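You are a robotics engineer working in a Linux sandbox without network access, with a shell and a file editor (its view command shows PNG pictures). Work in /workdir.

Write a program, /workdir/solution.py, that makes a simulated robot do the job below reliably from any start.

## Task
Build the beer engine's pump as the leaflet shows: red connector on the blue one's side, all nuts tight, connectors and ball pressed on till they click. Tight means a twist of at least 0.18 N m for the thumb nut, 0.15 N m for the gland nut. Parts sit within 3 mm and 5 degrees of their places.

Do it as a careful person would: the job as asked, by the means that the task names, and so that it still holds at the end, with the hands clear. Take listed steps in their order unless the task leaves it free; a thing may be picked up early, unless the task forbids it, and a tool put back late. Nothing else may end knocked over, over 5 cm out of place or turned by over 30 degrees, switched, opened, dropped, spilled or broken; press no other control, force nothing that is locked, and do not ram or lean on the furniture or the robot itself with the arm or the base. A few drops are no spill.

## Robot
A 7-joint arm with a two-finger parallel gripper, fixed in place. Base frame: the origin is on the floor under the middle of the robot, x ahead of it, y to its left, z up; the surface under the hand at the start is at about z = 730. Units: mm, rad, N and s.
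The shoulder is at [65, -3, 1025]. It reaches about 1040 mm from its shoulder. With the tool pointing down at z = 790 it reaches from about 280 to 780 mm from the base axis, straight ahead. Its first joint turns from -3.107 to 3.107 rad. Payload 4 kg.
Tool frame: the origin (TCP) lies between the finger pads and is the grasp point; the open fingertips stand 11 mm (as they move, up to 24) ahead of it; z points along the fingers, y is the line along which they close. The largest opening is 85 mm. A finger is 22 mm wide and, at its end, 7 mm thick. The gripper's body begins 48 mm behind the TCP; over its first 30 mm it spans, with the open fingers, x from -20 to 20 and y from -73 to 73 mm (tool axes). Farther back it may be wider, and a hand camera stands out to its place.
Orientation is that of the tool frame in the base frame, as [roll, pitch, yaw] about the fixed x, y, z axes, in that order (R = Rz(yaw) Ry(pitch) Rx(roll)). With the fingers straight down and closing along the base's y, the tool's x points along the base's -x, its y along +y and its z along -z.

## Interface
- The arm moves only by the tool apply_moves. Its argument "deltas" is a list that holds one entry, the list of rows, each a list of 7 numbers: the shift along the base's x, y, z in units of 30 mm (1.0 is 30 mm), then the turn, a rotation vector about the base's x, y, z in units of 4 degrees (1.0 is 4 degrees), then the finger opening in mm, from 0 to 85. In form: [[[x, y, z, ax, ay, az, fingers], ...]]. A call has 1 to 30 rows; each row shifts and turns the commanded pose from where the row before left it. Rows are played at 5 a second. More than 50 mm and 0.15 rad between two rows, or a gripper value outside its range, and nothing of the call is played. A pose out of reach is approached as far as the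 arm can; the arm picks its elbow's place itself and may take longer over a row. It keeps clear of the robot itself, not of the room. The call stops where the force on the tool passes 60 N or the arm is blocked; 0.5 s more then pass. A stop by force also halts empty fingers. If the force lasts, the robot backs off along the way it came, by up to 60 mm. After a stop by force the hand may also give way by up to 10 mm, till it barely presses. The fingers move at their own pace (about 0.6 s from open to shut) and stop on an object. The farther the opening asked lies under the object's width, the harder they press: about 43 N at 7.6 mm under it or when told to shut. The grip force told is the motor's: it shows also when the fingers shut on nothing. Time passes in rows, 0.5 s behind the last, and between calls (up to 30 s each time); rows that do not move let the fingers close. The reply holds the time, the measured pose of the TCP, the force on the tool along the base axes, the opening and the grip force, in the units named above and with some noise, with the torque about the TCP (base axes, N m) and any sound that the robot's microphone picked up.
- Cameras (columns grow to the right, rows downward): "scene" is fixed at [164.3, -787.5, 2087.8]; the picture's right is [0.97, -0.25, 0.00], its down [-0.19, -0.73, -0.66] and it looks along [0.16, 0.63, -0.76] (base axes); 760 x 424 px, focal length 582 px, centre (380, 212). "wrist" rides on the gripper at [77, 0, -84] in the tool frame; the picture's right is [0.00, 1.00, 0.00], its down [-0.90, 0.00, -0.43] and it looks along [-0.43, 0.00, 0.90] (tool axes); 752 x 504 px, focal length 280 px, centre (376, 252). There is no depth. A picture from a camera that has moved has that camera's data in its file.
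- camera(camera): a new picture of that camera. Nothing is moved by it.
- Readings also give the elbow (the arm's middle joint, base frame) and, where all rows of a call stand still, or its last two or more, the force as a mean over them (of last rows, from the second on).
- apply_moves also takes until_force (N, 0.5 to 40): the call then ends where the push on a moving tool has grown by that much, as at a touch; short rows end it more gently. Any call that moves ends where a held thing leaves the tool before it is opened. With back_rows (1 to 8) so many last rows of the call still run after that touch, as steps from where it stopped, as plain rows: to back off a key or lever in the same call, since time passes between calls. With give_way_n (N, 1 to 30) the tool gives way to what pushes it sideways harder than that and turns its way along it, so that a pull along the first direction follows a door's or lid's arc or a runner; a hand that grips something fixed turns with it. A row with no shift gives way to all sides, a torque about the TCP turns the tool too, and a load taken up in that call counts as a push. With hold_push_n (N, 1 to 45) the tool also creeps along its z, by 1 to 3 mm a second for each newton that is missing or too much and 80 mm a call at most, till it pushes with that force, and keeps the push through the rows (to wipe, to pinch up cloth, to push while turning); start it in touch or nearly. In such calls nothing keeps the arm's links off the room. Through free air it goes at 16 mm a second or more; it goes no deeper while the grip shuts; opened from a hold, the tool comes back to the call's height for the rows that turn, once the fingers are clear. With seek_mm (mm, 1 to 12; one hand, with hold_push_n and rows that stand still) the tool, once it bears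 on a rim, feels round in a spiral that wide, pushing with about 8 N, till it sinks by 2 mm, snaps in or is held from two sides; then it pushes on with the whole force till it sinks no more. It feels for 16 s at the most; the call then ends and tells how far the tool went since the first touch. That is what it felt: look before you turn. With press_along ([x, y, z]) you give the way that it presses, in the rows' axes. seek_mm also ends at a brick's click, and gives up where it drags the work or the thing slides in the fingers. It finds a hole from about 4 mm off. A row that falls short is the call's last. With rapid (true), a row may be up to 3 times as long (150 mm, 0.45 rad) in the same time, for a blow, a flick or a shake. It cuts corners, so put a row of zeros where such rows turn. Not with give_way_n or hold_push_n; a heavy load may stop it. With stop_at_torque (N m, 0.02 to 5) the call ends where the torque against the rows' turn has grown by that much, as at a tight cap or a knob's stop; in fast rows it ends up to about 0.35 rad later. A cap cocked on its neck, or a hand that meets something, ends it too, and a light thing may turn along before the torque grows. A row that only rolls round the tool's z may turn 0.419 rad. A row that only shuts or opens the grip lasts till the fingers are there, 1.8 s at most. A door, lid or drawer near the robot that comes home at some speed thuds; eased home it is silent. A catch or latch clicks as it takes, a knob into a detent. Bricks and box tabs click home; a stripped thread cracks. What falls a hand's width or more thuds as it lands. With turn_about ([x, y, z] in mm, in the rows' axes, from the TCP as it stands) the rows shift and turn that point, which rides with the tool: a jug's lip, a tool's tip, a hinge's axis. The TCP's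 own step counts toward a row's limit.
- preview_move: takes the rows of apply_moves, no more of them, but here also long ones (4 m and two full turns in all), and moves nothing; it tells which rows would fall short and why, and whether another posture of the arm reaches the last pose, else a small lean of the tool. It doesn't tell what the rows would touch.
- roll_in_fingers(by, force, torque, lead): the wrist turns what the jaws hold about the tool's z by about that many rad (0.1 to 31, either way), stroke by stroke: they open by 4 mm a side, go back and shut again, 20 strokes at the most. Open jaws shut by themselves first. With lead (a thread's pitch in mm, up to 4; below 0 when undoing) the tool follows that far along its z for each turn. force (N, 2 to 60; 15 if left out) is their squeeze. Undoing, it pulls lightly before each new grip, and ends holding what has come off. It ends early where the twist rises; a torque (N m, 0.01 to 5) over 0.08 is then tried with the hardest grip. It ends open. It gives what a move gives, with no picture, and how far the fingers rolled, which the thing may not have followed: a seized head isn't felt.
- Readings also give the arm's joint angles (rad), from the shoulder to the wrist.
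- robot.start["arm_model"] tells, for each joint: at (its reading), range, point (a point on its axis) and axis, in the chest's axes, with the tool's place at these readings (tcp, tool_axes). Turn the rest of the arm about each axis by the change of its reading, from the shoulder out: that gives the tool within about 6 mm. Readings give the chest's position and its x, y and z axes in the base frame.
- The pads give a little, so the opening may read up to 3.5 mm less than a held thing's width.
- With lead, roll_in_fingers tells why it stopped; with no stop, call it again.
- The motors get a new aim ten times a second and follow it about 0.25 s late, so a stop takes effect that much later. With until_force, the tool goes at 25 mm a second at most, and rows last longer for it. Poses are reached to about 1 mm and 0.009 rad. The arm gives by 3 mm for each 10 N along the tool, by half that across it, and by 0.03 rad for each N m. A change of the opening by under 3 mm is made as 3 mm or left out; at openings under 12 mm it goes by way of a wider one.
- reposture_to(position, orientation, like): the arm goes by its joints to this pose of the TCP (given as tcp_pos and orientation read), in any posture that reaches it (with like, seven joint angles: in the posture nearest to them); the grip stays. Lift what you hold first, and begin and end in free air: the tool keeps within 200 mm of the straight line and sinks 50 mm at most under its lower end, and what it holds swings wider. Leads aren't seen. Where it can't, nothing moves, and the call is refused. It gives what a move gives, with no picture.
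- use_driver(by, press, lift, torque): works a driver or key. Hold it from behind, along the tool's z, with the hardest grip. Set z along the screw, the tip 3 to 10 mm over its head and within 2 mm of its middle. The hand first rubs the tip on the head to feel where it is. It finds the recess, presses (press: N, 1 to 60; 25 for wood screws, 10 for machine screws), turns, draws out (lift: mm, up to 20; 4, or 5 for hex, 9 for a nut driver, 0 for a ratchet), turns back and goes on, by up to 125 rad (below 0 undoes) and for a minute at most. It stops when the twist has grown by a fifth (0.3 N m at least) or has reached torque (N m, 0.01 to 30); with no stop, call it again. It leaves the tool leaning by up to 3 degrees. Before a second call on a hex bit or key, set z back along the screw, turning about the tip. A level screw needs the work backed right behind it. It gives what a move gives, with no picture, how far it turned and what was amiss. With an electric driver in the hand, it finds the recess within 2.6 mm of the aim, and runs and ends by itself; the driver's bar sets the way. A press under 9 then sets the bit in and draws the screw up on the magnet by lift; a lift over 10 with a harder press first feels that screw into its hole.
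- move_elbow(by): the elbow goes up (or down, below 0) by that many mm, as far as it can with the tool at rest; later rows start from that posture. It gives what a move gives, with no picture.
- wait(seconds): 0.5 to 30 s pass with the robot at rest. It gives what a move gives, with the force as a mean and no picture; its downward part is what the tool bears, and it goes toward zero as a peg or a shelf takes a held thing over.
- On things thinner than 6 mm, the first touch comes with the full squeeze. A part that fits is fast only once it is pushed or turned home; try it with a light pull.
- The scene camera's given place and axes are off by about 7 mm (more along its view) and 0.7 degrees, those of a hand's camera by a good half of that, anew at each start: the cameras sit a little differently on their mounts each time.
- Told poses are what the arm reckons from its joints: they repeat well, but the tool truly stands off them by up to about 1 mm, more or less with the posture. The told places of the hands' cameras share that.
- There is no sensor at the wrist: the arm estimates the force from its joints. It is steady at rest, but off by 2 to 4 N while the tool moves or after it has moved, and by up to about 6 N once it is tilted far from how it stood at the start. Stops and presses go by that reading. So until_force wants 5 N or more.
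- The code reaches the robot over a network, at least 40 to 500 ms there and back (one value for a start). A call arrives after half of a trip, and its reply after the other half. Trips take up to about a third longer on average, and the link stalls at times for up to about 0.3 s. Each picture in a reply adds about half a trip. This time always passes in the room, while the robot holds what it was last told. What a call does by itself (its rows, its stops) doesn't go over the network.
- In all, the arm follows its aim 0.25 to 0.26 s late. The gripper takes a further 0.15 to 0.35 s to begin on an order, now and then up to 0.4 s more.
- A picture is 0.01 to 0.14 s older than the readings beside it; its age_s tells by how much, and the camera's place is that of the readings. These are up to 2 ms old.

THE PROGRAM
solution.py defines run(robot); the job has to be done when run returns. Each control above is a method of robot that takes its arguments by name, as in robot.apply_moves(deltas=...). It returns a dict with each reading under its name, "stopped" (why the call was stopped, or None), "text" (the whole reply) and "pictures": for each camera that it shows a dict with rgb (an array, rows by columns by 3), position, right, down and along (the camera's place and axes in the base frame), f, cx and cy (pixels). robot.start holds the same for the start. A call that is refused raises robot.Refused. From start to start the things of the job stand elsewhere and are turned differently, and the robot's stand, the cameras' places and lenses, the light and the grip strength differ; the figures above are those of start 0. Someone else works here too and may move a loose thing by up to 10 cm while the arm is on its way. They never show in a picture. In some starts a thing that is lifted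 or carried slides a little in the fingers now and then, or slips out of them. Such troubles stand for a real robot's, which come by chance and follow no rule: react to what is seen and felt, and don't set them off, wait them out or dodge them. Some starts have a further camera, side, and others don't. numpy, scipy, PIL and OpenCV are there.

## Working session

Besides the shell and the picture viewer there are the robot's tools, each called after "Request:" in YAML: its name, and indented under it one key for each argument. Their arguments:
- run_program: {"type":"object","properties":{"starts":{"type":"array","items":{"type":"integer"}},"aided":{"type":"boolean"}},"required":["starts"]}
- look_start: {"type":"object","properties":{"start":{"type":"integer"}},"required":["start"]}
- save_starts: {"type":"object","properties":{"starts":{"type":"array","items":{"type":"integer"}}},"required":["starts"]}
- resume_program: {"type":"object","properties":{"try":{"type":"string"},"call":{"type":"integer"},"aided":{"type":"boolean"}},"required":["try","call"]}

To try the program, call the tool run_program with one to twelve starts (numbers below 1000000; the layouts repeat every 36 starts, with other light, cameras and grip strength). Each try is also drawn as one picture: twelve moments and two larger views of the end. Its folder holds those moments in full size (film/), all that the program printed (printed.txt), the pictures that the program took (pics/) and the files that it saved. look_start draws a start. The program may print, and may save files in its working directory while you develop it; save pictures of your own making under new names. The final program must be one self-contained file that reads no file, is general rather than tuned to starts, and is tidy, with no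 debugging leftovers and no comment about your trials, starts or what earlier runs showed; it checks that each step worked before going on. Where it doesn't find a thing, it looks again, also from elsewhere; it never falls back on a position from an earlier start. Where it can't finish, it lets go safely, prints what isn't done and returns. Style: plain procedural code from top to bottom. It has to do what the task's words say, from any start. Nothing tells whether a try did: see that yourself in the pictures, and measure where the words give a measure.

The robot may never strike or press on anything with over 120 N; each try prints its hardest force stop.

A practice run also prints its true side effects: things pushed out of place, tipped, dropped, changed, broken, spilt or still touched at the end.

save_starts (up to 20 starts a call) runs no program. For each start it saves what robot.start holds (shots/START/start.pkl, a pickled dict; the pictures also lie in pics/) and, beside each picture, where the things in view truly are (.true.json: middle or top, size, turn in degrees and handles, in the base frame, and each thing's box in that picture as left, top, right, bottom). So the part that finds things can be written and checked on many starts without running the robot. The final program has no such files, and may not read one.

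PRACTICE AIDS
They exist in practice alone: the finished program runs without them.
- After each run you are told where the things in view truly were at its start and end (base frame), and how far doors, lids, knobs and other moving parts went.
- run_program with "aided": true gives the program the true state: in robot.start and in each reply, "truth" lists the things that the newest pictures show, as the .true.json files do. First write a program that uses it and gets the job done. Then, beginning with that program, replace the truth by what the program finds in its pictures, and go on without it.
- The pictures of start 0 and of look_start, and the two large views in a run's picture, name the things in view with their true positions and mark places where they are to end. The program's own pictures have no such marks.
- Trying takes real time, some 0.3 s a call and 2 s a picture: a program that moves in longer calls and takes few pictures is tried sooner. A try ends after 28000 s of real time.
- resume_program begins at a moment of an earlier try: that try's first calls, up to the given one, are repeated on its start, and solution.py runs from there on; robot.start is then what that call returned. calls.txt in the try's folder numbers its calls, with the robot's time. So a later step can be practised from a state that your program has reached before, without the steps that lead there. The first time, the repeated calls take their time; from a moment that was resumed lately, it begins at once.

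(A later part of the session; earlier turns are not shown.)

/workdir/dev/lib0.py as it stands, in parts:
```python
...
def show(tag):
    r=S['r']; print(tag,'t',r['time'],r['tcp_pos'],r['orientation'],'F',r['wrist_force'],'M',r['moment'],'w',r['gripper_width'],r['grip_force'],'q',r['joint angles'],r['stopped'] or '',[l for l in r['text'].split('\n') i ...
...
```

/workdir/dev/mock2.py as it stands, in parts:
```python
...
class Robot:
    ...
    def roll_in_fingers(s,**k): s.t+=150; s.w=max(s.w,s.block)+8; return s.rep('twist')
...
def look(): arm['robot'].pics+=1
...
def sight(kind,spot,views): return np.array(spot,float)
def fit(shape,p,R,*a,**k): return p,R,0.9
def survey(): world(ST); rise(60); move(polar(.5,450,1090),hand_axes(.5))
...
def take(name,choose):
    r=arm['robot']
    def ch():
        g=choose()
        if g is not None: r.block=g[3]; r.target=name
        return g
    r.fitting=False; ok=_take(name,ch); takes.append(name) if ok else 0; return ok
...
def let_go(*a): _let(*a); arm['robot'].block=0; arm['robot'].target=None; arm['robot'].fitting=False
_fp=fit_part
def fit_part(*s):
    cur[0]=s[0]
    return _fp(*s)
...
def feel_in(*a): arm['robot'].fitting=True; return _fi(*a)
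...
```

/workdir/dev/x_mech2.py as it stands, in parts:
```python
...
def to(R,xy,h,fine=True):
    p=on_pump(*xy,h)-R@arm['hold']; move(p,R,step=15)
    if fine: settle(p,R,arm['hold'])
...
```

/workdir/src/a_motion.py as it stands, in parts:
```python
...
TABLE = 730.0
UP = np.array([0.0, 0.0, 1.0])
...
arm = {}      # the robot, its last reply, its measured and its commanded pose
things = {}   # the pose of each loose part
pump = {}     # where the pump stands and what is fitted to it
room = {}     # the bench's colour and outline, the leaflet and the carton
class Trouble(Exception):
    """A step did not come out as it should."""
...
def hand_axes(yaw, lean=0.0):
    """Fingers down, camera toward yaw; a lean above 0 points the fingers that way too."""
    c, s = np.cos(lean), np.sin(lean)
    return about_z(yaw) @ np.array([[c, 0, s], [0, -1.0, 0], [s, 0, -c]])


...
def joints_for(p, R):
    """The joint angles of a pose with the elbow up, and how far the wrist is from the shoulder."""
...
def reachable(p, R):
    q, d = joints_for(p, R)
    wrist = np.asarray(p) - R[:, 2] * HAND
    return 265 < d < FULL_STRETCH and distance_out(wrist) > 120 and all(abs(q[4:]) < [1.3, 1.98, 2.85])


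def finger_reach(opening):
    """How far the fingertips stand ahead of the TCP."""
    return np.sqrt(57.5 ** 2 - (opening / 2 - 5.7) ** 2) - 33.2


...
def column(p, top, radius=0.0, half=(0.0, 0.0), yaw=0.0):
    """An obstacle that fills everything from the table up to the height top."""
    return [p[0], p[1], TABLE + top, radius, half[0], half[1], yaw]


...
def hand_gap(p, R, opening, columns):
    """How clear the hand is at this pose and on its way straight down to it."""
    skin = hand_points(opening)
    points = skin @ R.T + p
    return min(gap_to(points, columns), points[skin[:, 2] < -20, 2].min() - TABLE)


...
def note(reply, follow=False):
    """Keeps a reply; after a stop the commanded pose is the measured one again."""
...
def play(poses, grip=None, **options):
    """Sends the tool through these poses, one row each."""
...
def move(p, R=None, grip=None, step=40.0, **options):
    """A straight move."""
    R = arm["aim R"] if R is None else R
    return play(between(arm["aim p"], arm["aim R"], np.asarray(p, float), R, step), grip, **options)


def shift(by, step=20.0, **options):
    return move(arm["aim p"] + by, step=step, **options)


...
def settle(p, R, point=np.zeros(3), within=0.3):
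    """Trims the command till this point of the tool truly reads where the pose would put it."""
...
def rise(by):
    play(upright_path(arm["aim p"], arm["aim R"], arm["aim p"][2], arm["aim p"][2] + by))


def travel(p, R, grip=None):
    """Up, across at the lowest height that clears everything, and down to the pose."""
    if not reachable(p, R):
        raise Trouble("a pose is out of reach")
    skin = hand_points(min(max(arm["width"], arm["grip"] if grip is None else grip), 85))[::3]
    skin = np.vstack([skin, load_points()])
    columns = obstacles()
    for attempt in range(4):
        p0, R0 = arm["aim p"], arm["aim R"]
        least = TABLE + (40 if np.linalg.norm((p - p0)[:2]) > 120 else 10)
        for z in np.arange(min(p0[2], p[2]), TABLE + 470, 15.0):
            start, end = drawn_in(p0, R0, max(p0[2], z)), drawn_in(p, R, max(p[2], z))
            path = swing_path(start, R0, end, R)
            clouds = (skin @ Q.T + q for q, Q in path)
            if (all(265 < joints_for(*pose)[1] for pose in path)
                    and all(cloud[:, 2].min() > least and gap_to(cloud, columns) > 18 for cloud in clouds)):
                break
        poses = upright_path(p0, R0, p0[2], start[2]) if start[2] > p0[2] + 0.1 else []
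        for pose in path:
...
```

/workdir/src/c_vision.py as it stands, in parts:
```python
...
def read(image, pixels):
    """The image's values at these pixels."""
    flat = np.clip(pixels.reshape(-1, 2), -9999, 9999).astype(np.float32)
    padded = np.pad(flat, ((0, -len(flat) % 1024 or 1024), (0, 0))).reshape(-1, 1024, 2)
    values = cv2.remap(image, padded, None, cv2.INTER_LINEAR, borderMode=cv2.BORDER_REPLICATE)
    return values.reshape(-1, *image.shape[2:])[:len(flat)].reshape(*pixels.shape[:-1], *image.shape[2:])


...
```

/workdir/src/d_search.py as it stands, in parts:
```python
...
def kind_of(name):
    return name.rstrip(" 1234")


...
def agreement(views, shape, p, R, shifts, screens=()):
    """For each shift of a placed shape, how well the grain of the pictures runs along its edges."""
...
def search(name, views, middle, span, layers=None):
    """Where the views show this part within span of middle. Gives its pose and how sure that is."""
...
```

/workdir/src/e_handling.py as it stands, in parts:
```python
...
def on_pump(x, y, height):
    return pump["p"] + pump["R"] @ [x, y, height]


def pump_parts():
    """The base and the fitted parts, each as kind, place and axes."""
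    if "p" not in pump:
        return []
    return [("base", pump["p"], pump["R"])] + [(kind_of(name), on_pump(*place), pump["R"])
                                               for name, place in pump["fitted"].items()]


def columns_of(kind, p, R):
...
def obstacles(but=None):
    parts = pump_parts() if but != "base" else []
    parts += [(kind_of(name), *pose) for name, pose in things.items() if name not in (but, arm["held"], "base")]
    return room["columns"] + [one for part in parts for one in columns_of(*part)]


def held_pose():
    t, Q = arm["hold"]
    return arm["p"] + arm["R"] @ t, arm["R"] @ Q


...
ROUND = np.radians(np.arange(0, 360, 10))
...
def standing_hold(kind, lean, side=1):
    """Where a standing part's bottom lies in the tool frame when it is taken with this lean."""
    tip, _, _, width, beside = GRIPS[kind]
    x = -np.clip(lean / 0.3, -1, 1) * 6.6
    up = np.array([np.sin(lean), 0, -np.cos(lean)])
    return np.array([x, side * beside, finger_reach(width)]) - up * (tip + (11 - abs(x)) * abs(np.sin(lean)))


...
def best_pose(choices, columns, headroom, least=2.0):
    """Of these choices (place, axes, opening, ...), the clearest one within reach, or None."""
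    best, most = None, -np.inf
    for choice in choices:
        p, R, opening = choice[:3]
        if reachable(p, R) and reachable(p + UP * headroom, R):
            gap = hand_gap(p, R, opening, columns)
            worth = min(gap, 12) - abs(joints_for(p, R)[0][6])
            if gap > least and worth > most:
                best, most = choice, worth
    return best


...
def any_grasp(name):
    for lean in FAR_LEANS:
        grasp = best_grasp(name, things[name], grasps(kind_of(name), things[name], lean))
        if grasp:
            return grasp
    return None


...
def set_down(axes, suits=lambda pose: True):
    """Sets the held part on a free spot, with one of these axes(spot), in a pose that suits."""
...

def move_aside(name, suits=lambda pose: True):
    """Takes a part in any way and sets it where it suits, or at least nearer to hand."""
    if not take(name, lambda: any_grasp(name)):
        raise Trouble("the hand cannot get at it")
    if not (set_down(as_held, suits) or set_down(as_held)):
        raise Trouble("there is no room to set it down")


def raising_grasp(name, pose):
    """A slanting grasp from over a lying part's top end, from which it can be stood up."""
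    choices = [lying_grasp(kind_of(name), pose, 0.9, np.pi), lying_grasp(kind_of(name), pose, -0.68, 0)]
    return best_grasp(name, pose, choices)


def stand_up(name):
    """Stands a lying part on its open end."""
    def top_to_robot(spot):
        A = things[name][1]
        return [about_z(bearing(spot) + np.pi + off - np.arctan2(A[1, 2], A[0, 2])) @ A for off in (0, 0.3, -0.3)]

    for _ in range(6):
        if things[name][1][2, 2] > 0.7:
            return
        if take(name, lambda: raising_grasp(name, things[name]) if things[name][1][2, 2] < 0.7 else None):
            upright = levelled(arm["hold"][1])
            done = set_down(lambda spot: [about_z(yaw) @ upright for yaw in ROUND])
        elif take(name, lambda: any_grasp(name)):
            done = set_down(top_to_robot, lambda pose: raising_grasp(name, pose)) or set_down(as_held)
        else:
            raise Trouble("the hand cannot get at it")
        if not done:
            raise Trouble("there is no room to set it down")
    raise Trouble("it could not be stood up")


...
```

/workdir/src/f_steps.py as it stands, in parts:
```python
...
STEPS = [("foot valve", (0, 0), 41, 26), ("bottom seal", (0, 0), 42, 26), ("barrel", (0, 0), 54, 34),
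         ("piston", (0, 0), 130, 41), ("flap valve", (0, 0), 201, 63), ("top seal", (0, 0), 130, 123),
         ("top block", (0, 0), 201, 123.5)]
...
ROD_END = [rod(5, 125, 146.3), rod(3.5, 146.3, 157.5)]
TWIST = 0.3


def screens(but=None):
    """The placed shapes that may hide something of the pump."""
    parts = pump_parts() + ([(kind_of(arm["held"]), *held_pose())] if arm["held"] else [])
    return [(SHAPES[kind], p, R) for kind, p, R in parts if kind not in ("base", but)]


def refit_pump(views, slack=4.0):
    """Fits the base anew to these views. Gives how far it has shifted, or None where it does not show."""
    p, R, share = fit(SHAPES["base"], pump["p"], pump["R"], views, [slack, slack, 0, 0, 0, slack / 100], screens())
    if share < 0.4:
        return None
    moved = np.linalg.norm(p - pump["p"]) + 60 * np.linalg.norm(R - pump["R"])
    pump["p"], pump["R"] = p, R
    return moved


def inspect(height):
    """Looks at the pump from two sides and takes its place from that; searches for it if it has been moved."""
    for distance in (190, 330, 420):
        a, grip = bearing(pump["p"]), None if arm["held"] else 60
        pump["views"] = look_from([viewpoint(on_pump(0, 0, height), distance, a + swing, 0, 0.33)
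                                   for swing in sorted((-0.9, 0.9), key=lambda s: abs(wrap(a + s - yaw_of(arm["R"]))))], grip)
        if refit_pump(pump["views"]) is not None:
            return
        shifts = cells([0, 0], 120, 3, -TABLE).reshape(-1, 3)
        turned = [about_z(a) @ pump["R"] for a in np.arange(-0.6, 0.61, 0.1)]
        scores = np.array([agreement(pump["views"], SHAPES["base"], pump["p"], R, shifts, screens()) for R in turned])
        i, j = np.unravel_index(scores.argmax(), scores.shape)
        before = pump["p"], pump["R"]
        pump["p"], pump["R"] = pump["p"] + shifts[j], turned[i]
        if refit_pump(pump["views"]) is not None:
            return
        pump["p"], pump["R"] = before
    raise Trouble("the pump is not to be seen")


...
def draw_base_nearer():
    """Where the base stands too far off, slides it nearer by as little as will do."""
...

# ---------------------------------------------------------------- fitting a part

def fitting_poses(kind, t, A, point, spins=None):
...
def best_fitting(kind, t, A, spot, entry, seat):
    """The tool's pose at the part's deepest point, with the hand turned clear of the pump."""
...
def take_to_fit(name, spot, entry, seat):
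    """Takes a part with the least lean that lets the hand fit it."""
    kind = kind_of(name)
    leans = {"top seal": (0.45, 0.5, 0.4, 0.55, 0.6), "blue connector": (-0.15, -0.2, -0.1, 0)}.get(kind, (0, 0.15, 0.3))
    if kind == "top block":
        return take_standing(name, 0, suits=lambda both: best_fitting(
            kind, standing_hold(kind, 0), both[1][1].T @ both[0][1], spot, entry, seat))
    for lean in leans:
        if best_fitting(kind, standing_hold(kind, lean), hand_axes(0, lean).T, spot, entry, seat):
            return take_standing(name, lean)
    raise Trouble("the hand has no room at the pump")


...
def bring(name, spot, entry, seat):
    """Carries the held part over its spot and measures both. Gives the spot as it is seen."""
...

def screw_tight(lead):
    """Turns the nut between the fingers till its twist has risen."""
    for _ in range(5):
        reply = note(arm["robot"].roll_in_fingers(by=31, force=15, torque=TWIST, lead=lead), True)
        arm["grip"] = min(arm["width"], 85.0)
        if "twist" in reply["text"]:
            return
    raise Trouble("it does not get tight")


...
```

```bash
cd /workdir; python3 - <<'E'
import re
def sub(f,a,b,n=1):
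    s=open(f).read(); assert s.count(a)>=1,(f,a); open(f,'w').write(s.replace(a,b,n))
A,E_,F='src/a_motion.py','src/e_handling.py','src/f_steps.py'
sub(A,'''    if not reachable(p, R):
        raise Trouble("a pose is out of reach")
    skin = hand_points''','''    skin = hand_points''')
sub(A,'''        least = TABLE + (40 if np.linalg.norm((p - p0)[:2]) > 120 else 10)
''','''        least = TABLE + 10 if np.linalg.norm((p - p0)[:2]) < 120 else tallest_loose() + 15
''')
sub(E_,'''def held_pose():''','''def tallest_loose():
    """The top of the tallest loose part: it may have been put somewhere else meanwhile."""
    return max([TABLE + 30] + [one[2] for name, pose in things.items() if name != arm["held"]
                               for one in columns_of(kind_of(name), *pose)])


def held_pose():''')
sub(E_,'''            worth = min(gap, 12) - abs(joints_for(p, R)[0][6])
''','''            worth = min(gap, 12) - abs(joints_for(p, R)[0][4:]) @ [2, 0, 1]
''')
sub(E_,'''def move_aside(name, suits=lambda pose: True):
    """Takes a part in any way and sets it where it suits, or at least nearer to hand."""
    if not take(name, lambda: any_grasp(name)):
        raise Trouble("the hand cannot get at it")
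''','''def take_anyhow(name):
    """Takes a part by any grasp; a neighbour that stands in the hand's way is put aside first."""
    for other in sorted(set(things) - {name}, key=lambda other: np.linalg.norm(things[other][0] - things[name][0])):
        if take(name, lambda: any_grasp(name)):
            return
        if np.linalg.norm(things[other][0] - things[name][0]) < 220 and take(other, lambda: any_grasp(other)):
            room["kept free"].append(column(things[name][0], 0, 150))
            done = set_down(as_held)
            room["kept free"].pop()
            if not done:
                raise Trouble("there is no room to clear the way")
    if not take(name, lambda: any_grasp(name)):
        raise Trouble("the hand cannot get at it")


def move_aside(name, suits=lambda pose: True):
    """Takes a part in any way and sets it where it suits, or at least nearer to hand."""
    take_anyhow(name)
''')
sub(E_,'''        elif take(name, lambda: any_grasp(name)):
            done = set_down(top_to_robot, lambda pose: raising_grasp(name, pose)) or set_down(as_held)
        else:
            raise Trouble("the hand cannot get at it")
''','''        else:
            take_anyhow(name)
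            done = set_down(top_to_robot, lambda pose: raising_grasp(name, pose)) or set_down(as_held)
''')
sub(F,'"blue connector": (-0.15, -0.2, -0.1, 0)}','"blue connector": (-0.15, -0.2, -0.1, -0.3, 0, -0.36)}')
sub(F,'''# ---------------------------------------------------------------- fitting a part
''','''def clear_pump():
    """Puts aside the parts that the hand could not get at once the pump has grown."""
    for n, (name, *_) in enumerate(STEPS):
        if name in things and np.linalg.norm(things[name][0] - pump["p"]) < 250:
            pump["fitted"] = {other: np.array([*spot, seat]) for other, spot, _, seat in STEPS[:n]}
            hemmed_in = any_grasp(name) is None
            pump["fitted"] = {}
            if hemmed_in and any_grasp(name):
                move_aside(name)


# ---------------------------------------------------------------- fitting a part
''')
s=open(F).read(); i=s.index('def screw_tight'); 
s=s[:i]+'''def screw_tight(kind):
    """Turns the nut between the fingers till its twist has risen."""
    for _ in range(6):
        reply = note(arm["robot"].roll_in_fingers(by=31, force=15, torque=TWIST, lead=LEADS[kind]), True)
        arm["grip"] = min(arm["width"], 85.0)
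        if "twist" in reply["text"]:
            return True
    return False


def press(forces):
    """Presses down, harder each time, till a click is heard."""
    for force in forces:
        play([(arm["aim p"], arm["aim R"])] * 6, hold_push_n=force, press_along=[0, 0, -1])
        if "heard" in arm["reply"]["text"]:
            break
    clicked = "heard" in arm["reply"]["text"]
    shift(UP * np.clip(0.25 * arm["force"][2], 0, 10))
    return clicked


def height_of(kind):
    return max(size[-1] + size[0] if what == "globe" else size[5] if what == "slab" else size[2]
               for what, *size in SHAPES[kind] if what != "rim")


def measure(name):
    """Looks where a fitted part has come to rest. Gives its place on the pump and its tilt, or None."""
    kind, place = kind_of(name), pump["fitted"][name]
    inspect(min(place[2] + height_of(kind), 170))
    views, shape, others = pump["views"], SHAPES[kind], screens(name)
    shifts = UP * np.arange(-4, 140 if kind == "flap valve" else 18, 1.0)[:, None]
    p = on_pump(*place)
    p = p + shifts[agreement(views, shape, p, pump["R"], shifts, others).argmax()]
    p, R, share = fit(shape, p, pump["R"], views, [1.5, 1.5, 2, 0.05, 0.05, 0.02], others, (3, 2, 1.2, 1))
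    if share < 0.3:
        return None
    return (p - pump["p"]) @ pump["R"], np.arccos(min(R[2, 2], 1))


def tighten_again(name):
    """Grips a nut on the pump and turns it till it is tight."""
    kind, (x, y, seat) = kind_of(name), pump["fitted"][name]
    hold = standing_hold(kind, 0), hand_axes(0).T
    pose = best_fitting(kind, *hold, (x, y), 175, seat)
    if pose is None:
        raise Trouble("the hand has no room at the pump")
    p, R, opening = pose
    travel(p + UP * 25, R, opening)
    pump["views"].append(look())
    p = on_pump(*sight(kind, (x, y), pump["views"]), seat) - R @ hold[0]
    if move(p, R, step=5, until_force=10):
        raise Trouble("the hand does not get round it")
    settle(p, R)
    tight = screw_tight(kind)
    rise(30)
    if not tight:
        raise Trouble("it does not get tight")


def press_home(name):
    """Presses on a part's top with the shut fingertips. Tells whether it clicked."""
    kind, (x, y, seat) = kind_of(name), pump["fitted"][name]
    top = on_pump(x, y, seat + height_of(kind))
    for lean in (0, -0.15, -0.3):
        axes = [hand_axes(yaw, lean) for yaw in ROUND + np.arctan2(pump["R"][1, 0], pump["R"][0, 0])]
        tip = np.array([-np.sign(lean) * 6, 0, finger_reach(0)])
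        pose = best_pose([(top - R @ tip, R, 0) for R in axes], obstacles(name), 30, 0.0)
        if pose:
            travel(pose[0] + UP * 22, pose[1], 0)
            move(pose[0], step=3, until_force=7)
            clicked = press((20, 30, 40))
            rise(25)
            return clicked
    raise Trouble("the hand has no room at the pump")


def put_on(name, spot, entry, seat):
    """Fetches a part and fits it. Tells whether it is tight, or has clicked, where it has to."""
    kind = kind_of(name)
    take_to_fit(name, spot, entry, seat)
    xy = bring(name, spot, entry, seat)
    opening, fast = min(GRIPS[kind][3] + (8 if kind in ("bottom seal", "top seal") else 12), 85), True
    if kind == "flap valve":
        feel_in(xy, entry + 3, 160, 163, 6)
    elif kind == "top block":
        feel_in(xy, entry + 3, 153, 156, 8)
        xy = feel_in(np.zeros(2), 153, seat - 4, seat + 8, 10)
    elif kind in LEADS:
        xy = feel_in(xy, entry + 3, seat, seat + 9, 6)
        fast = screw_tight(kind)
        opening = arm["grip"]
    elif kind in LYING:
        xy = feel_in(xy, entry + 3, seat, entry - 3.5, 8)
        fast = press((18, 25))
    else:
        xy = feel_in(xy, entry + 3, seat - 3, seat + 3)
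    del things[name]
    pump["fitted"][name] = np.array([*xy, seat])
    let_go(opening, 25)
    return fast


def do_step(name, spot, entry, seat):
    kind = kind_of(name)
    fast = name not in pump["fitted"] and put_on(name, spot, entry, seat)
    seen = measure(name)
    if seen:
        pump["fitted"][name] = np.array([*seen[0][:2], seat])
    if kind in LEADS and not fast:
        tighten_again(name)
    if kind in LYING and not fast and not press_home(name):
        raise Trouble("it did not click")
    if name == "thumb nut 4":
        for other in ("thumb nut 1", "thumb nut 2", "thumb nut 3", "thumb nut 4"):
            tighten_again(other)


def make_safe():
    """After a mishap: gets the hand clear and sets down what it holds."""
    rise(30)
    if arm["held"]:
        set_down(as_held)


def run(robot):
    arm.update(robot=robot, held=None, grip=85.0, trim=np.zeros(6))
    pump["fitted"] = {}
    room.update({"columns": [], "kept free": []})
    note(robot.start, True)
    survey()
    draw_base_nearer()
    clear_pump()
    for step in STEPS:
        for attempt in range(3):
            try:
                do_step(*step)
                break
            except Trouble as trouble:
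                print(f"{step[0]}: {trouble}")
                make_safe()
        else:
            break
    rise(100)
'''
s=s.replace('TWIST = 0.3\n','LEADS = {"thumb nut": 1.0, "gland nut": 1.5}\nTWIST = 0.3\n')
s=s.replace('''    parts = pump_parts() + ([(kind_of(arm["held"]), *held_pose())] if arm["held"] else [])
    return [(SHAPES[kind], p, R) for kind, p, R in parts if kind not in ("base", but)]''','''    parts = pump_parts(but) + ([(kind_of(arm["held"]), *held_pose())] if arm["held"] else [])
    return [(SHAPES[kind], p, R) for kind, p, R in parts]''')
s=s.replace('slack / 100], screens())','slack / 100], screens("base"))').replace('R, shifts, screens()) for R in turned','R, shifts, screens("base")) for R in turned')
open(F,'w').write(s)
sub(E_,'''def pump_parts():
    """The base and the fitted parts, each as kind, place and axes."""
    if "p" not in pump:
        return []
    return [("base", pump["p"], pump["R"])] + [(kind_of(name), on_pump(*place), pump["R"])
                                               for name, place in pump["fitted"].items()]
''','''def pump_parts(but=None):
    """The base and the fitted parts, each as kind, place and axes."""
    places = {"base": (0, 0, 0), **pump["fitted"]} if "p" in pump else {}
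    return [(kind_of(name), on_pump(*place), pump["R"]) for name, place in places.items() if name != but]
''')
sub(E_,'''    parts = pump_parts() if but != "base" else []
    parts += [''','''    parts = pump_parts(but) + [''')
E
sed -i 's/^_fp=fit_part/_fp=do_step/; s/^def fit_part(\*s):/def do_step(*s):/' dev/mock2.py
cat > dev/mockx.py <<'E'
def measure(name):
    kind, place = kind_of(name), pump["fitted"][name]
    inspect(min(place[2] + height_of(kind), 170)); return place,0.0
_ta=tighten_again
def tighten_again(n):
    arm['robot'].target=n; arm['robot'].t-=140; _ta(n); arm['robot'].target=None
_pr=press
def press(f): return _pr(f) and len(f)==3
_ph=press_home
def press_home(n):
    arm['robot'].target=n; r=_ph(n); arm['robot'].target=None; return r
E
cat > /tmp/mk.sh <<'E'
cd /workdir; export OMP_NUM_THREADS=1 OPENBLAS_NUM_THREADS=1; (timeout 550 python3 dev/mock2.py $(seq 0 2 35) > /tmp/o0 2>&1 & timeout 550 python3 dev/mock2.py $(seq 1 2 35) > /tmp/o1 2>&1; wait); cat /tmp/o0 /tmp/o1 | sed "s/ connector//g; s/thumb nut/tn/g; s/'//g" | grep -v "fitted 16" | grep -v "^     \[\]   !flip" | cut -c1-200 | head -${1:-60}; cat /tmp/o0 /tmp/o1 | grep -c "fitted 16"
E
cp /tmp/mk.sh dev/mk.sh; bash dev/mk.sh
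```

```text
    blue [do_step, measure, inspect, look_from, travel]   !gap -0.9 z 155.2
    top seal [do_step, put_on, take_to_fit, take_standing, take, take, look_from, travel]   !reach 726 q6 2.12
    blue [do_step, put_on, take_to_fit, take_standing, stand_up, take, take, travel]   !flip [ 0.97  0.53  0.    2.4   1.51  0.89 -2.87] [ 0.9   0.63  0.    2.41 -1.48 -0.89  0.14]
    blue [do_step, put_on, take_to_fit, take_standing, stand_up, take, take]   !gap -0.9 z 17.5
    blue [do_step, put_on, feel_in, feel_in, lower]   !flip [-0.06  0.46  0.    2.37  1.43  0.03  1.62] [-0.06  0.47  0.    2.38 -1.35 -0.03 -1.88]
    red [do_step, put_on, take_to_fit, take_standing, stand_up, take, take, travel]   !reach 712 q6 2.12
    blue [do_step, put_on, feel_in, feel_in, lower]   !flip [ 0.74  0.42  0.    2.42 -1.43  0.06 -1.52] [ 0.74  0.43  0.    2.42  1.53 -0.06  1.81]
    red [do_step, put_on, take_to_fit, take_standing, stand_up, take, take, look_from, travel]   !reach 718 q6 2.10
    ball [do_step, put_on, take_to_fit, take_standing, stand_up, take, take, look_from, travel]   !reach 724 q6 2.11
    red [do_step, put_on, take_to_fit, take_standing, stand_up, take, take, travel]   !reach 721 q6 2.16
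    red [do_step, put_on, take_to_fit, take_standing, stand_up, take, take, travel]   !flip [-1.31  0.55  0.    2.19 -1.49  0.86  2.61] [-1.26  0.64  0.    2.19  1.52 -0.84 -0.4 ]
36
```

```bash
cd /workdir; cat > dev/overlay.py <<'E'

# ================================================================ development log
import sys, pickle, traceback, time, functools, re
np.set_printoptions(precision=2, suppress=True, linewidth=200)
DEV = dict(pics=[], calls=0, step='', truth=None, events=[])
def _stack():
    return '/'.join(f.name for f in traceback.extract_stack()[:-2] if f.name in globals() and f.name not in ('run', '_run', 'play', 'move', 'shift', 'note', 'do_step', 'put_on', 'take_to_fit', '_stack') and not f.name.startswith('_'))
def _rel(p):
    return (p - pump['p']) @ pump['R'] if 'p' in pump else p
class _Spy:
    def __init__(s, r): s.r, s.Refused, s.start = r, r.Refused, r.start
    def __getattr__(s, n):
        def f(**k):
            DEV['calls'] += 1
            try: rep = getattr(s.r, n)(**k)
            except s.Refused as e:
                print('   REFUSED', n, e); raise
            if n == 'camera':
                DEV['truth'] = rep.get('truth')
                DEV['pics'].append(dict(tag=DEV['step'] + ':' + _stack(), call=DEV['calls'], p=arm['p'], R=arm['R'], w=arm['width'], held=arm['held'], hold=arm.get('hold'), trim=arm['trim'], pump=(pump.get('p'), pump.get('R'), dict(pump['fitted'])), things=dict(things), truth=rep.get('truth')))
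                print('  %d pic %d %s' % (DEV['calls'], len(DEV['pics']), _stack()))
            else:
                p = np.array(rep['tcp_pos']); R = Rotation.from_euler('xyz', rep['orientation']).as_matrix(); DEV['t'] = rep['time']
                extra = ' | '.join(l for l in rep['text'].split('\n') if re.search('heard|stopped|rolled|short|felt', l))
                print('  %d %.0fs %s %s %s' % (DEV['calls'], rep['time'], _stack(), '' if n == 'apply_moves' else n, ','.join('%s=%s' % x for x in k.items() if x[0] in ('until_force', 'hold_push_n'))),
                      ('part', _rel(p + R @ arm['hold'][0])) if arm['held'] else ('tcp', p), 'F', np.array(rep['wrist_force']), 'w', rep['gripper_width'], rep['grip_force'], 'q', np.array(rep['joint angles'])[[2, 4, 5, 6]], extra)
                if 'left the tool' in extra or 'thud' in extra or 'crack' in extra: DEV['events'].append('%s@%d %s' % (DEV['step'], DEV['calls'], extra[:60]))
            return rep
        return f
def _trace(name, show):
    g = globals()[name]
    def _w(*a, **k):
        r = g(*a, **k); 
        try: print('    >', name, *show(a, r))
        except Exception as e: print('    >', name, 'LOGERR', e)
        return r
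    globals()[name] = _w
_fit = fit
def fit(*a, **k):
    r = _fit(*a, **k); DEV.setdefault('sh', []).append(round(r[2], 2)); del DEV['sh'][:-3]; return r
_trace('check_hold', lambda a, r: (arm['held'], arm['hold'][0], arm['hold'][1][:, 2], DEV['sh'][-2:]))
_trace('confirm', lambda a, r: (a[0], r, things[a[0]][0], things[a[0]][1][:, 2], DEV['sh'][-1]))
_trace('refit_pump', lambda a, r: (r and round(r, 2), pump['p'], DEV['sh'][-1]))
_trace('sight', lambda a, r: (a[0], r, DEV['sh'][-1]))
_trace('measure', lambda a, r: (a[0], r, DEV['sh'][-1]))
_trace('search', lambda a, r: (a[0], r[0], round(r[2], 2)))
_trace('survey', lambda a, r: (pump['p'], arm['trim'], len(things), len(room['columns'])))
def _dump():
    pickle.dump(DEV['pics'], open('pics.pkl', 'wb'))
_do = do_step
def do_step(*s):
    DEV['step'] = s[0]; print('==', s[0], DEV['calls'])
    pickle.dump(({k: v for k, v in arm.items() if k not in ('robot', 'reply') and not isinstance(k, tuple)}, things, {k: v for k, v in pump.items() if k != 'views'}, room), open('state%d.pkl' % DEV['calls'], 'wb'))
    try: return _do(*s)
    except Trouble as e:
        DEV['events'].append('%s@%d: %s' % (s[0], DEV['calls'], e)); raise
    finally: _dump()
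_run = run
def run(robot):
    so = sys.stdout; sys.stdout = open('out.txt', 'w', buffering=1)
    try: _run(_Spy(robot))
    except Exception as e:
        traceback.print_exc(file=sys.stdout); DEV['events'].append('CRASH %s %r' % (DEV['step'], e))
    _dump(); sys.stdout = so
    print(len(pump['fitted']), 'fitted;', '; '.join(DEV['events'])[:500])
E
cat > dev/build.sh <<'E'
cd /workdir; cat src/[a-f]_*.py dev/overlay.py $1 > solution.py; python3 -c "import ast;ast.parse(open('solution.py').read())" && wc -l solution.py
E
bash dev/build.sh
```

```text
1592 solution.py
```

Request:
run_program:
  starts: [75,76,80,82,86,94,97,103]
  aided: true

```text
start 75: the program ran to its end; ended at 374 s after 261 calls; force stops 0; side effects: none; picture: runs/017_start75/film.png
truly, at the start (base frame, mm): pump base middle [490.0, -41.0, 808.0], turned -99.0 degrees; foot valve middle [582.0, -153.0, 743.0], turned -107.0 degrees; bottom seal middle [344.0, 151.0, 734.0], turned 150.0 degrees; pump barrel middle [515.0, 268.0, 777.0], turned 51.0 degrees; piston middle [366.0, 404.0, 810.0], turned -130.0 degrees; flap valve middle [552.0, 108.0, 736.0], turned 111.0 degrees; top seal middle [662.0, 390.0, 734.0], turned -172.0 degrees; top block middle [389.0, -313.0, 747.0], turned 9.0 degrees; gland seal middle [317.0, -203.0, 734.0], turned 27.0 degrees; thumb nut middle [291.0, -73.0, 737.0], turned -15.0 degrees; thumb nut middle [308.0, 51.0, 737.0], turned 129.0 degrees; thumb nut middle [622.0, -228.0, 737.0], turned 156.0 degrees; thumb nut middle [288.0, -282.0, 737.0], turned -106.0 degrees; gland nut middle [736.0, -283.0, 741.0], turned 62.0 degrees; rod ball middle [621.0, -146.0, 739.0], turned -6.0 degrees; inlet connector middle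 [546.0, -207.0, 739.0], turned -125.0 degrees
truly, at the end (base frame, mm): pump base middle [490.0, -41.0, 808.0], turned -99.0 degrees; foot valve middle [507.0, -43.0, 769.0], turned -95.0 degrees; bottom seal middle [344.0, 151.0, 734.0], turned 152.0 degrees; pump barrel middle [515.0, 268.0, 777.0], turned 51.0 degrees; piston middle [366.0, 404.0, 810.0], turned -130.0 degrees; flap valve middle [633.0, 179.0, 736.0], turned 122.0 degrees; top seal middle [662.0, 390.0, 734.0], turned -172.0 degrees; top block middle [389.0, -313.0, 747.0], turned 9.0 degrees; gland seal middle [317.0, -203.0, 734.0], turned 27.0 degrees; thumb nut middle [291.0, -73.0, 737.0], turned -15.0 degrees; thumb nut middle [308.0, 51.0, 737.0], turned 129.0 degrees; thumb nut middle [640.0, -229.0, 737.0], turned 155.0 degrees; thumb nut middle [288.0, -282.0, 737.0], turned -106.0 degrees; gland nut middle [736.0, -283.0, 741.0], turned 62.0 degrees; rod ball middle [608.0, -329.0, 739.0], turned -115.0 degrees; inlet connector middle [526.0, -263.0, 739.0], turned -114.0 degrees
1 fitted; bottom seal@87: the hand has no room at the pump; bottom seal@110: it slipped out of the fingers; bottom seal@259: it could not be gripped

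start 76: the program ran to its end; ended at 524 s after 375 calls; force stops 0; side effects: none; picture: runs/017_start76/film.png
truly, at the start (base frame, mm): pump base middle [536.0, 424.0, 808.0], turned 132.0 degrees; foot valve middle [391.0, 464.0, 743.0], turned -154.0 degrees; bottom seal middle [389.0, 187.0, 734.0], turned -167.0 degrees; pump barrel middle [588.0, 238.0, 777.0], turned 66.0 degrees; piston middle [364.0, 335.0, 810.0], turned -173.0 degrees; flap valve middle [236.0, 339.0, 736.0], turned -110.0 degrees; top seal middle [250.0, 459.0, 734.0], turned 8.0 degrees; top block middle [773.0, 266.0, 747.0], turned -50.0 degrees; gland seal middle [775.0, -52.0, 734.0], turned -63.0 degrees; thumb nut middle [694.0, -106.0, 737.0], turned -85.0 degrees; thumb nut middle [609.0, 130.0, 737.0], turned 51.0 degrees; thumb nut middle [463.0, 332.0, 737.0], turned -53.0 degrees; thumb nut middle [836.0, 187.0, 737.0], turned -67.0 degrees; gland nut middle [741.0, 56.0, 741.0], turned 129.0 degrees; rod ball middle [857.0, 121.0, 739.0], turned -128.0 degrees; inlet connector middle [700.0, 169.0, 739.0], turned 28.0 degrees
truly, at the end (base frame, mm): pump base middle [514.0, 411.0, 808.0], turned 127.0 degrees; bottom seal middle [386.0, 191.0, 734.0], turned -165.0 degrees; pump barrel middle [588.0, 238.0, 777.0], turned 66.0 degrees; piston middle [364.0, 335.0, 810.0], turned -173.0 degrees; flap valve middle [236.0, 339.0, 736.0], turned -110.0 degrees; top seal middle [250.0, 459.0, 734.0], turned 8.0 degrees; top block middle [773.0, 266.0, 747.0], turned -50.0 degrees; gland seal middle [775.0, -52.0, 734.0], turned -63.0 degrees; thumb nut middle [694.0, -106.0, 737.0], turned -85.0 degrees; thumb nut middle [609.0, 130.0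, 737.0], turned 51.0 degrees; thumb nut middle [836.0, 187.0, 737.0], turned -67.0 degrees; gland nut middle [741.0, 56.0, 741.0], turned 129.0 degrees; rod ball middle [857.0, 121.0, 739.0], turned -128.0 degrees; inlet connector middle [700.0, 169.0, 739.0], turned 28.0 degrees; outlet connector middle [654.0, -12.0, 739.0], turned 145.0 degrees
1 fitted; bottom seal@281: it could not be gripped; bottom seal@337: it could not be gripped; bottom seal@368: the hand has no room at the pump

start 80: the program ran to its end; ended at 257 s after 188 calls; force stops 0; side effects: none; picture: runs/017_start80/film.png
truly, at the start (base frame, mm): pump base middle [517.0, 361.0, 808.0], turned -19.0 degrees; foot valve middle [474.0, 217.0, 743.0], turned -57.0 degrees; bottom seal middle [222.0, 389.0, 734.0], turned 126.0 degrees; pump barrel middle [499.0, 554.0, 777.0], turned -27.0 degrees; piston middle [139.0, 457.0, 810.0], turned 118.0 degrees; flap valve middle [141.0, 611.0, 736.0], turned 179.0 degrees; top seal middle [196.0, 727.0, 734.0], turned 95.0 degrees; top block middle [759.0, 209.0, 747.0], turned -170.0 degrees; gland seal middle [684.0, 24.0, 734.0], turned -77.0 degrees; thumb nut middle [616.0, 150.0, 737.0], turned 169.0 degrees; thumb nut middle [542.0, 148.0, 737.0], turned -45.0 degrees; thumb nut middle [646.0, 243.0, 737.0], turned 138.0 degrees; thumb nut middle [411.0, 211.0, 737.0], turned -138.0 degrees; gland nut middle [623.0, 455.0, 741.0], turned 54.0 degrees; rod ball middle [669.0, 95.0, 739.0], turned -170.0 degrees; inlet connector middle [573.0, 205.0, 739.0], turned 166.0 degrees
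truly, at the end (base frame, mm): pump base middle [517.0, 361.0, 808.0], turned -19.0 degrees; foot valve middle [524.0, 377.0, 769.0], turned -15.0 degrees; bottom seal middle [223.0, 388.0, 734.0], turned 126.0 degrees; pump barrel middle [499.0, 554.0, 777.0], turned -27.0 degrees; piston middle [139.0, 457.0, 810.0], turned 118.0 degrees; flap valve middle [141.0, 611.0, 736.0], turned 179.0 degrees; top seal middle [196.0, 727.0, 734.0], turned 95.0 degrees; top block middle [759.0, 209.0, 747.0], turned -170.0 degrees; gland seal middle [684.0, 24.0, 734.0], turned -77.0 degrees; thumb nut middle [616.0, 150.0, 737.0], turned 169.0 degrees; thumb nut middle [542.0, 148.0, 737.0], turned -45.0 degrees; thumb nut middle [646.0, 243.0, 737.0], turned 138.0 degrees; thumb nut middle [411.0, 211.0, 737.0], turned -138.0 degrees; gland nut middle [348.0, 455.0, 741.0], turned 15.0 degrees; rod ball middle [669.0, 95.0, 739.0], turned -170.0 degrees; inlet connector middle [573.0, 205.0, 739.0], turned 166.0 degrees
1 fitted; bottom seal@124: it slipped out of the fingers; bottom seal@155: it is not to be found; bottom seal@186: it is not to be found

start 82: the program ran to its end; ended at 256 s after 207 calls; force stops 0; side effects: none; picture: runs/017_start82/film.png
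truly, at the start (base frame, mm): pump base middle [508.0, -57.0, 808.0], turned 19.0 degrees; foot valve middle [374.0, -81.0, 743.0], turned -80.0 degrees; bottom seal middle [352.0, 119.0, 734.0], turned 53.0 degrees; pump barrel middle [431.0, 271.0, 777.0], turned 2.0 degrees; piston middle [534.0, 397.0, 810.0], turned 127.0 degrees; flap valve middle [447.0, 136.0, 736.0], turned 30.0 degrees; top seal middle [405.0, 407.0, 734.0], turned -157.0 degrees; top block middle [557.0, -278.0, 747.0], turned 128.0 degrees; gland seal middle [534.0, 82.0, 734.0], turned -26.0 degrees; thumb nut middle [322.0, 19.0, 737.0], turned -14.0 degrees; thumb nut middle [312.0, -106.0, 737.0], turned 93.0 degrees; thumb nut middle [436.0, -263.0, 737.0], turned -77.0 degrees; thumb nut middle [566.0, -462.0, 737.0], turned 19.0 degrees; gland nut middle [309.0, -188.0, 741.0], turned -92.0 degrees; rod ball middle [627.0, -417.0, 739.0], turned 158.0 degrees; inlet connector middle [390.0, -369.0, 739.0], turned 44.0 degrees
truly, at the end (base frame, mm): pump base middle [508.0, -57.0, 808.0], turned 19.0 degrees; foot valve middle [374.0, -81.0, 743.0], turned -80.0 degrees; bottom seal middle [352.0, 119.0, 734.0], turned 53.0 degrees; pump barrel middle [431.0, 271.0, 777.0], turned 2.0 degrees; piston middle [534.0, 397.0, 810.0], turned 127.0 degrees; flap valve middle [447.0, 136.0, 736.0], turned 30.0 degrees; top seal middle [405.0, 407.0, 734.0], turned -157.0 degrees; top block middle [557.0, -278.0, 747.0], turned 128.0 degrees; gland seal middle [534.0, 82.0, 734.0], turned -26.0 degrees; thumb nut middle [322.0, 19.0, 737.0], turned -14.0 degrees; thumb nut middle [312.0, -106.0, 737.0], turned 93.0 degrees; thumb nut middle [436.0, -263.0, 737.0], turned -77.0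 degrees; thumb nut middle [566.0, -462.0, 737.0], turned 19.0 degrees; gland nut middle [309.0, -188.0, 741.0], turned -92.0 degrees; rod ball middle [627.0, -417.0, 739.0], turned 158.0 degrees; inlet connector middle [390.0, -369.0, 739.0], turned 44.0 degrees
0 fitted; foot valve@92: it could not be gripped; foot valve@149: it could not be gripped; foot valve@205: it could not be gripped

start 86: the program ran to its end; ended at 485 s after 384 calls; force stops 0; side effects: none; picture: runs/017_start86/film.png
truly, at the start (base frame, mm): pump base middle [422.0, 297.0, 808.0], turned -138.0 degrees; foot valve middle [239.0, 310.0, 743.0], turned -80.0 degrees; bottom seal middle [196.0, 377.0, 734.0], turned -113.0 degrees; pump barrel middle [177.0, 536.0, 777.0], turned -95.0 degrees; piston middle [303.0, 356.0, 810.0], turned 139.0 degrees; flap valve middle [465.0, 450.0, 736.0], turned 105.0 degrees; top seal middle [592.0, 394.0, 734.0], turned -145.0 degrees; top block middle [575.0, 216.0, 747.0], turned 32.0 degrees; gland seal middle [504.0, 400.0, 734.0], turned -161.0 degrees; thumb nut middle [312.0, 243.0, 737.0], turned 41.0 degrees; thumb nut middle [861.0, 117.0, 737.0], turned -160.0 degrees; thumb nut middle [652.0, 105.0, 737.0], turned -163.0 degrees; thumb nut middle [625.0, 57.0, 737.0], turned -166.0 degrees; gland nut middle [634.0, 302.0, 741.0], turned -53.0 degrees; rod ball middle [408.0, 126.0, 739.0], turned 153.0 degrees; inlet connector middle [502.0, 75.0, 739.0], turned -118.0 degrees
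truly, at the end (base frame, mm): pump base middle [422.0, 297.0, 808.0], turned -138.0 degrees; bottom seal middle [194.0, 377.0, 734.0], turned -113.0 degrees; pump barrel middle [434.0, 283.0, 803.0], turned -133.0 degrees; piston middle [435.0, 283.0, 851.0], turned 122.0 degrees; flap valve middle [435.0, 283.0, 799.0], turned 93.0 degrees; top seal middle [592.0, 395.0, 734.0], turned -146.0 degrees; top block middle [575.0, 216.0, 747.0], turned 32.0 degrees; gland seal middle [407.0, 514.0, 734.0], turned -139.0 degrees; thumb nut middle [301.0, 488.0, 737.0], turned 31.0 degrees; thumb nut middle [861.0, 117.0, 737.0], turned -160.0 degrees; thumb nut middle [652.0, 105.0, 737.0], turned -163.0 degrees; thumb nut middle [625.0, 57.0, 737.0], turned -166.0 degrees; gland nut middle [634.0, 302.0, 741.0], turned -53.0 degrees; rod ball middle [408.0, 126.0, 739.0], turned 153.0 degrees; inlet connector middle [502.0, 75.0, 739.0], turned -118.0 degrees; outlet connector middle [762.0, 73.0, 739.0], turned 147.0 degrees
5 fitted; flap valve@217 heard: thud; top seal@242: it slipped out of the fingers; top seal@332: it could not be gripped; top seal@382: it could not be gripped

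start 94: the program ran to its end; ended at 626 s after 342 calls; force stops 0; side effects: none; picture: runs/017_start94/film.png
truly, at the start (base frame, mm): pump base middle [581.0, 90.0, 808.0], turned 86.0 degrees; foot valve middle [293.0, 23.0, 743.0], turned 158.0 degrees; bottom seal middle [405.0, 158.0, 734.0], turned 59.0 degrees; pump barrel middle [576.0, 282.0, 777.0], turned -127.0 degrees; piston middle [430.0, 443.0, 810.0], turned -111.0 degrees; flap valve middle [694.0, 353.0, 736.0], turned -43.0 degrees; top seal middle [341.0, 287.0, 734.0], turned -108.0 degrees; top block middle [403.0, -271.0, 747.0], turned 126.0 degrees; gland seal middle [344.0, -94.0, 734.0], turned 88.0 degrees; thumb nut middle [275.0, 122.0, 737.0], turned -25.0 degrees; thumb nut middle [402.0, 42.0, 737.0], turned -87.0 degrees; thumb nut middle [399.0, -133.0, 737.0], turned 78.0 degrees; thumb nut middle [490.0, -426.0, 737.0], turned -99.0 degrees; gland nut middle [642.0, -38.0, 741.0], turned -59.0 degrees; rod ball middle [520.0, -21.0, 739.0], turned 79.0 degrees; inlet connector middle [524.0, -68.0, 739.0], turned 95.0 degrees
truly, at the end (base frame, mm): pump base middle [581.0, 90.0, 808.0], turned 86.0 degrees; foot valve middle [563.0, 91.0, 769.0], turned -76.0 degrees; bottom seal middle [405.0, 157.0, 734.0], turned 57.0 degrees; pump barrel middle [554.0, 338.0, 777.0], turned -127.0 degrees; piston middle [430.0, 443.0, 810.0], turned -111.0 degrees; flap valve middle [694.0, 353.0, 736.0], turned -43.0 degrees; top seal middle [341.0, 287.0, 734.0], turned -108.0 degrees; top block middle [403.0, -271.0, 747.0], turned 126.0 degrees; gland seal middle [344.0, -94.0, 734.0], turned 88.0 degrees; thumb nut middle [275.0, 122.0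, 737.0], turned -25.0 degrees; thumb nut middle [497.0, -160.0, 737.0], turned -120.0 degrees; thumb nut middle [399.0, -133.0, 737.0], turned 78.0 degrees; thumb nut middle [490.0, -426.0, 737.0], turned -99.0 degrees; gland nut middle [566.0, -322.0, 741.0], turned -49.0 degrees; rod ball middle [439.0, 259.0, 739.0], turned -124.0 degrees; inlet connector middle [569.0, -124.0, 739.0], turned 76.0 degrees
1 fitted; foot valve@94: it could not be gripped; bottom seal@205: it slipped out of the fingers; bottom seal@298: the hand cannot get at it; bottom seal@340: the hand cannot get at it

start 97: the program ran to its end; ended at 475 s after 313 calls; force stops 0; side effects: none; picture: runs/017_start97/film.png
truly, at the start (base frame, mm): pump base middle [524.0, 540.0, 808.0], turned -140.0 degrees; foot valve middle [386.0, 640.0, 743.0], turned 2.0 degrees; bottom seal middle [208.0, 642.0, 734.0], turned 41.0 degrees; pump barrel middle [194.0, 542.0, 777.0], turned 136.0 degrees; piston middle [283.0, 422.0, 810.0], turned -173.0 degrees; flap valve middle [284.0, 619.0, 736.0], turned 120.0 degrees; top seal middle [415.0, 394.0, 734.0], turned 109.0 degrees; top block middle [796.0, 210.0, 747.0], turned -142.0 degrees; gland seal middle [645.0, 417.0, 734.0], turned -54.0 degrees; thumb nut middle [437.0, 686.0, 737.0], turned 59.0 degrees; thumb nut middle [330.0, 546.0, 737.0], turned -133.0 degrees; thumb nut middle [681.0, 372.0, 737.0], turned 74.0 degrees; thumb nut middle [435.0, 254.0, 737.0], turned 162.0 degrees; gland nut middle [539.0, 187.0, 741.0], turned -138.0 degrees; rod ball middle [639.0, 100.0, 739.0], turned 103.0 degrees; inlet connector middle [550.0, 343.0, 739.0], turned 160.0 degrees
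truly, at the end (base frame, mm): pump base middle [468.0, 501.0, 808.0], turned -145.0 degrees; foot valve middle [478.0, 487.0, 769.0], turned 68.0 degrees; bottom seal middle [208.0, 643.0, 734.0], turned 42.0 degrees; pump barrel middle [194.0, 542.0, 777.0], turned 136.0 degrees; piston middle [275.0, 473.0, 810.0], turned -163.0 degrees; flap valve middle [284.0, 619.0, 736.0], turned 120.0 degrees; top seal middle [415.0, 394.0, 734.0], turned 108.0 degrees; top block middle [796.0, 210.0, 747.0], turned -142.0 degrees; gland seal middle [677.0, 169.0, 734.0], turned -75.0 degrees; thumb nut middle [615.0, 171.0, 737.0], turned 8.0 degrees; thumb nut middle [118.0, 658.0, 737.0], turned -144.0 degrees; thumb nut middle [681.0, 372.0, 737.0], turned 74.0 degrees; thumb nut middle [435.0, 254.0, 737.0], turned 162.0 degrees; gland nut middle [539.0, 187.0, 741.0], turned -138.0 degrees; rod ball middle [639.0, 100.0, 739.0], turned 103.0 degrees; inlet connector middle [532.0, 270.0, 739.0], turned 120.0 degrees
1 fitted; bottom seal@154: it slipped out of the fingers; bottom seal@272: the hand cannot get at it; bottom seal@311: the hand cannot get at it

start 103: the program ran to its end; ended at 354 s after 227 calls; force stops 0; side effects: none; picture: runs/017_start103/film.png
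truly, at the start (base frame, mm): pump base middle [489.0, 429.0, 808.0], turned 126.0 degrees; foot valve middle [168.0, 477.0, 743.0], turned 136.0 degrees; bottom seal middle [83.0, 614.0, 734.0], turned -145.0 degrees; pump barrel middle [284.0, 433.0, 777.0], turned 164.0 degrees; piston middle [150.0, 714.0, 810.0], turned -75.0 degrees; flap valve middle [419.0, 647.0, 736.0], turned -71.0 degrees; top seal middle [336.0, 580.0, 734.0], turned 75.0 degrees; top block middle [713.0, 322.0, 747.0], turned -96.0 degrees; gland seal middle [326.0, 361.0, 734.0], turned 40.0 degrees; thumb nut middle [635.0, 46.0, 737.0], turned -149.0 degrees; thumb nut middle [407.0, 312.0, 737.0], turned 55.0 degrees; thumb nut middle [530.0, 195.0, 737.0], turned -158.0 degrees; thumb nut middle [787.0, 84.0, 737.0], turned -36.0 degrees; gland nut middle [813.0, 203.0, 741.0], turned 10.0 degrees; rod ball middle [397.0, 236.0, 739.0], turned 5.0 degrees; inlet connector middle [502.0, 245.0, 739.0], turned -126.0 degrees
truly, at the end (base frame, mm): pump base middle [489.0, 429.0, 808.0], turned 126.0 degrees; foot valve middle [473.0, 419.0, 769.0], turned 93.0 degrees; bottom seal middle [85.0, 614.0, 734.0], turned -146.0 degrees; pump barrel middle [284.0, 433.0, 777.0], turned 164.0 degrees; piston middle [150.0, 714.0, 810.0], turned -75.0 degrees; flap valve middle [419.0, 647.0, 736.0], turned -71.0 degrees; top seal middle [336.0, 580.0, 734.0], turned 75.0 degrees; top block middle [713.0, 322.0, 747.0], turned -96.0 degrees; gland seal middle [326.0, 361.0, 734.0], turned 40.0 degrees; thumb nut middle [635.0, 46.0, 737.0], turned -149.0 degrees; thumb nut middle [166.0, 533.0, 737.0], turned 125.0 degrees; thumb nut middle [530.0, 195.0, 737.0], turned -158.0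 degrees; thumb nut middle [787.0, 84.0, 737.0], turned -36.0 degrees; gland nut middle [813.0, 203.0, 741.0], turned 10.0 degrees; rod ball middle [397.0, 236.0, 739.0], turned 5.0 degrees; inlet connector middle [502.0, 245.0, 739.0], turned -126.0 degrees
1 fitted; bottom seal@94: it slipped out of the fingers; bottom seal@168: it could not be gripped; bottom seal@225: it could not be gripped
```

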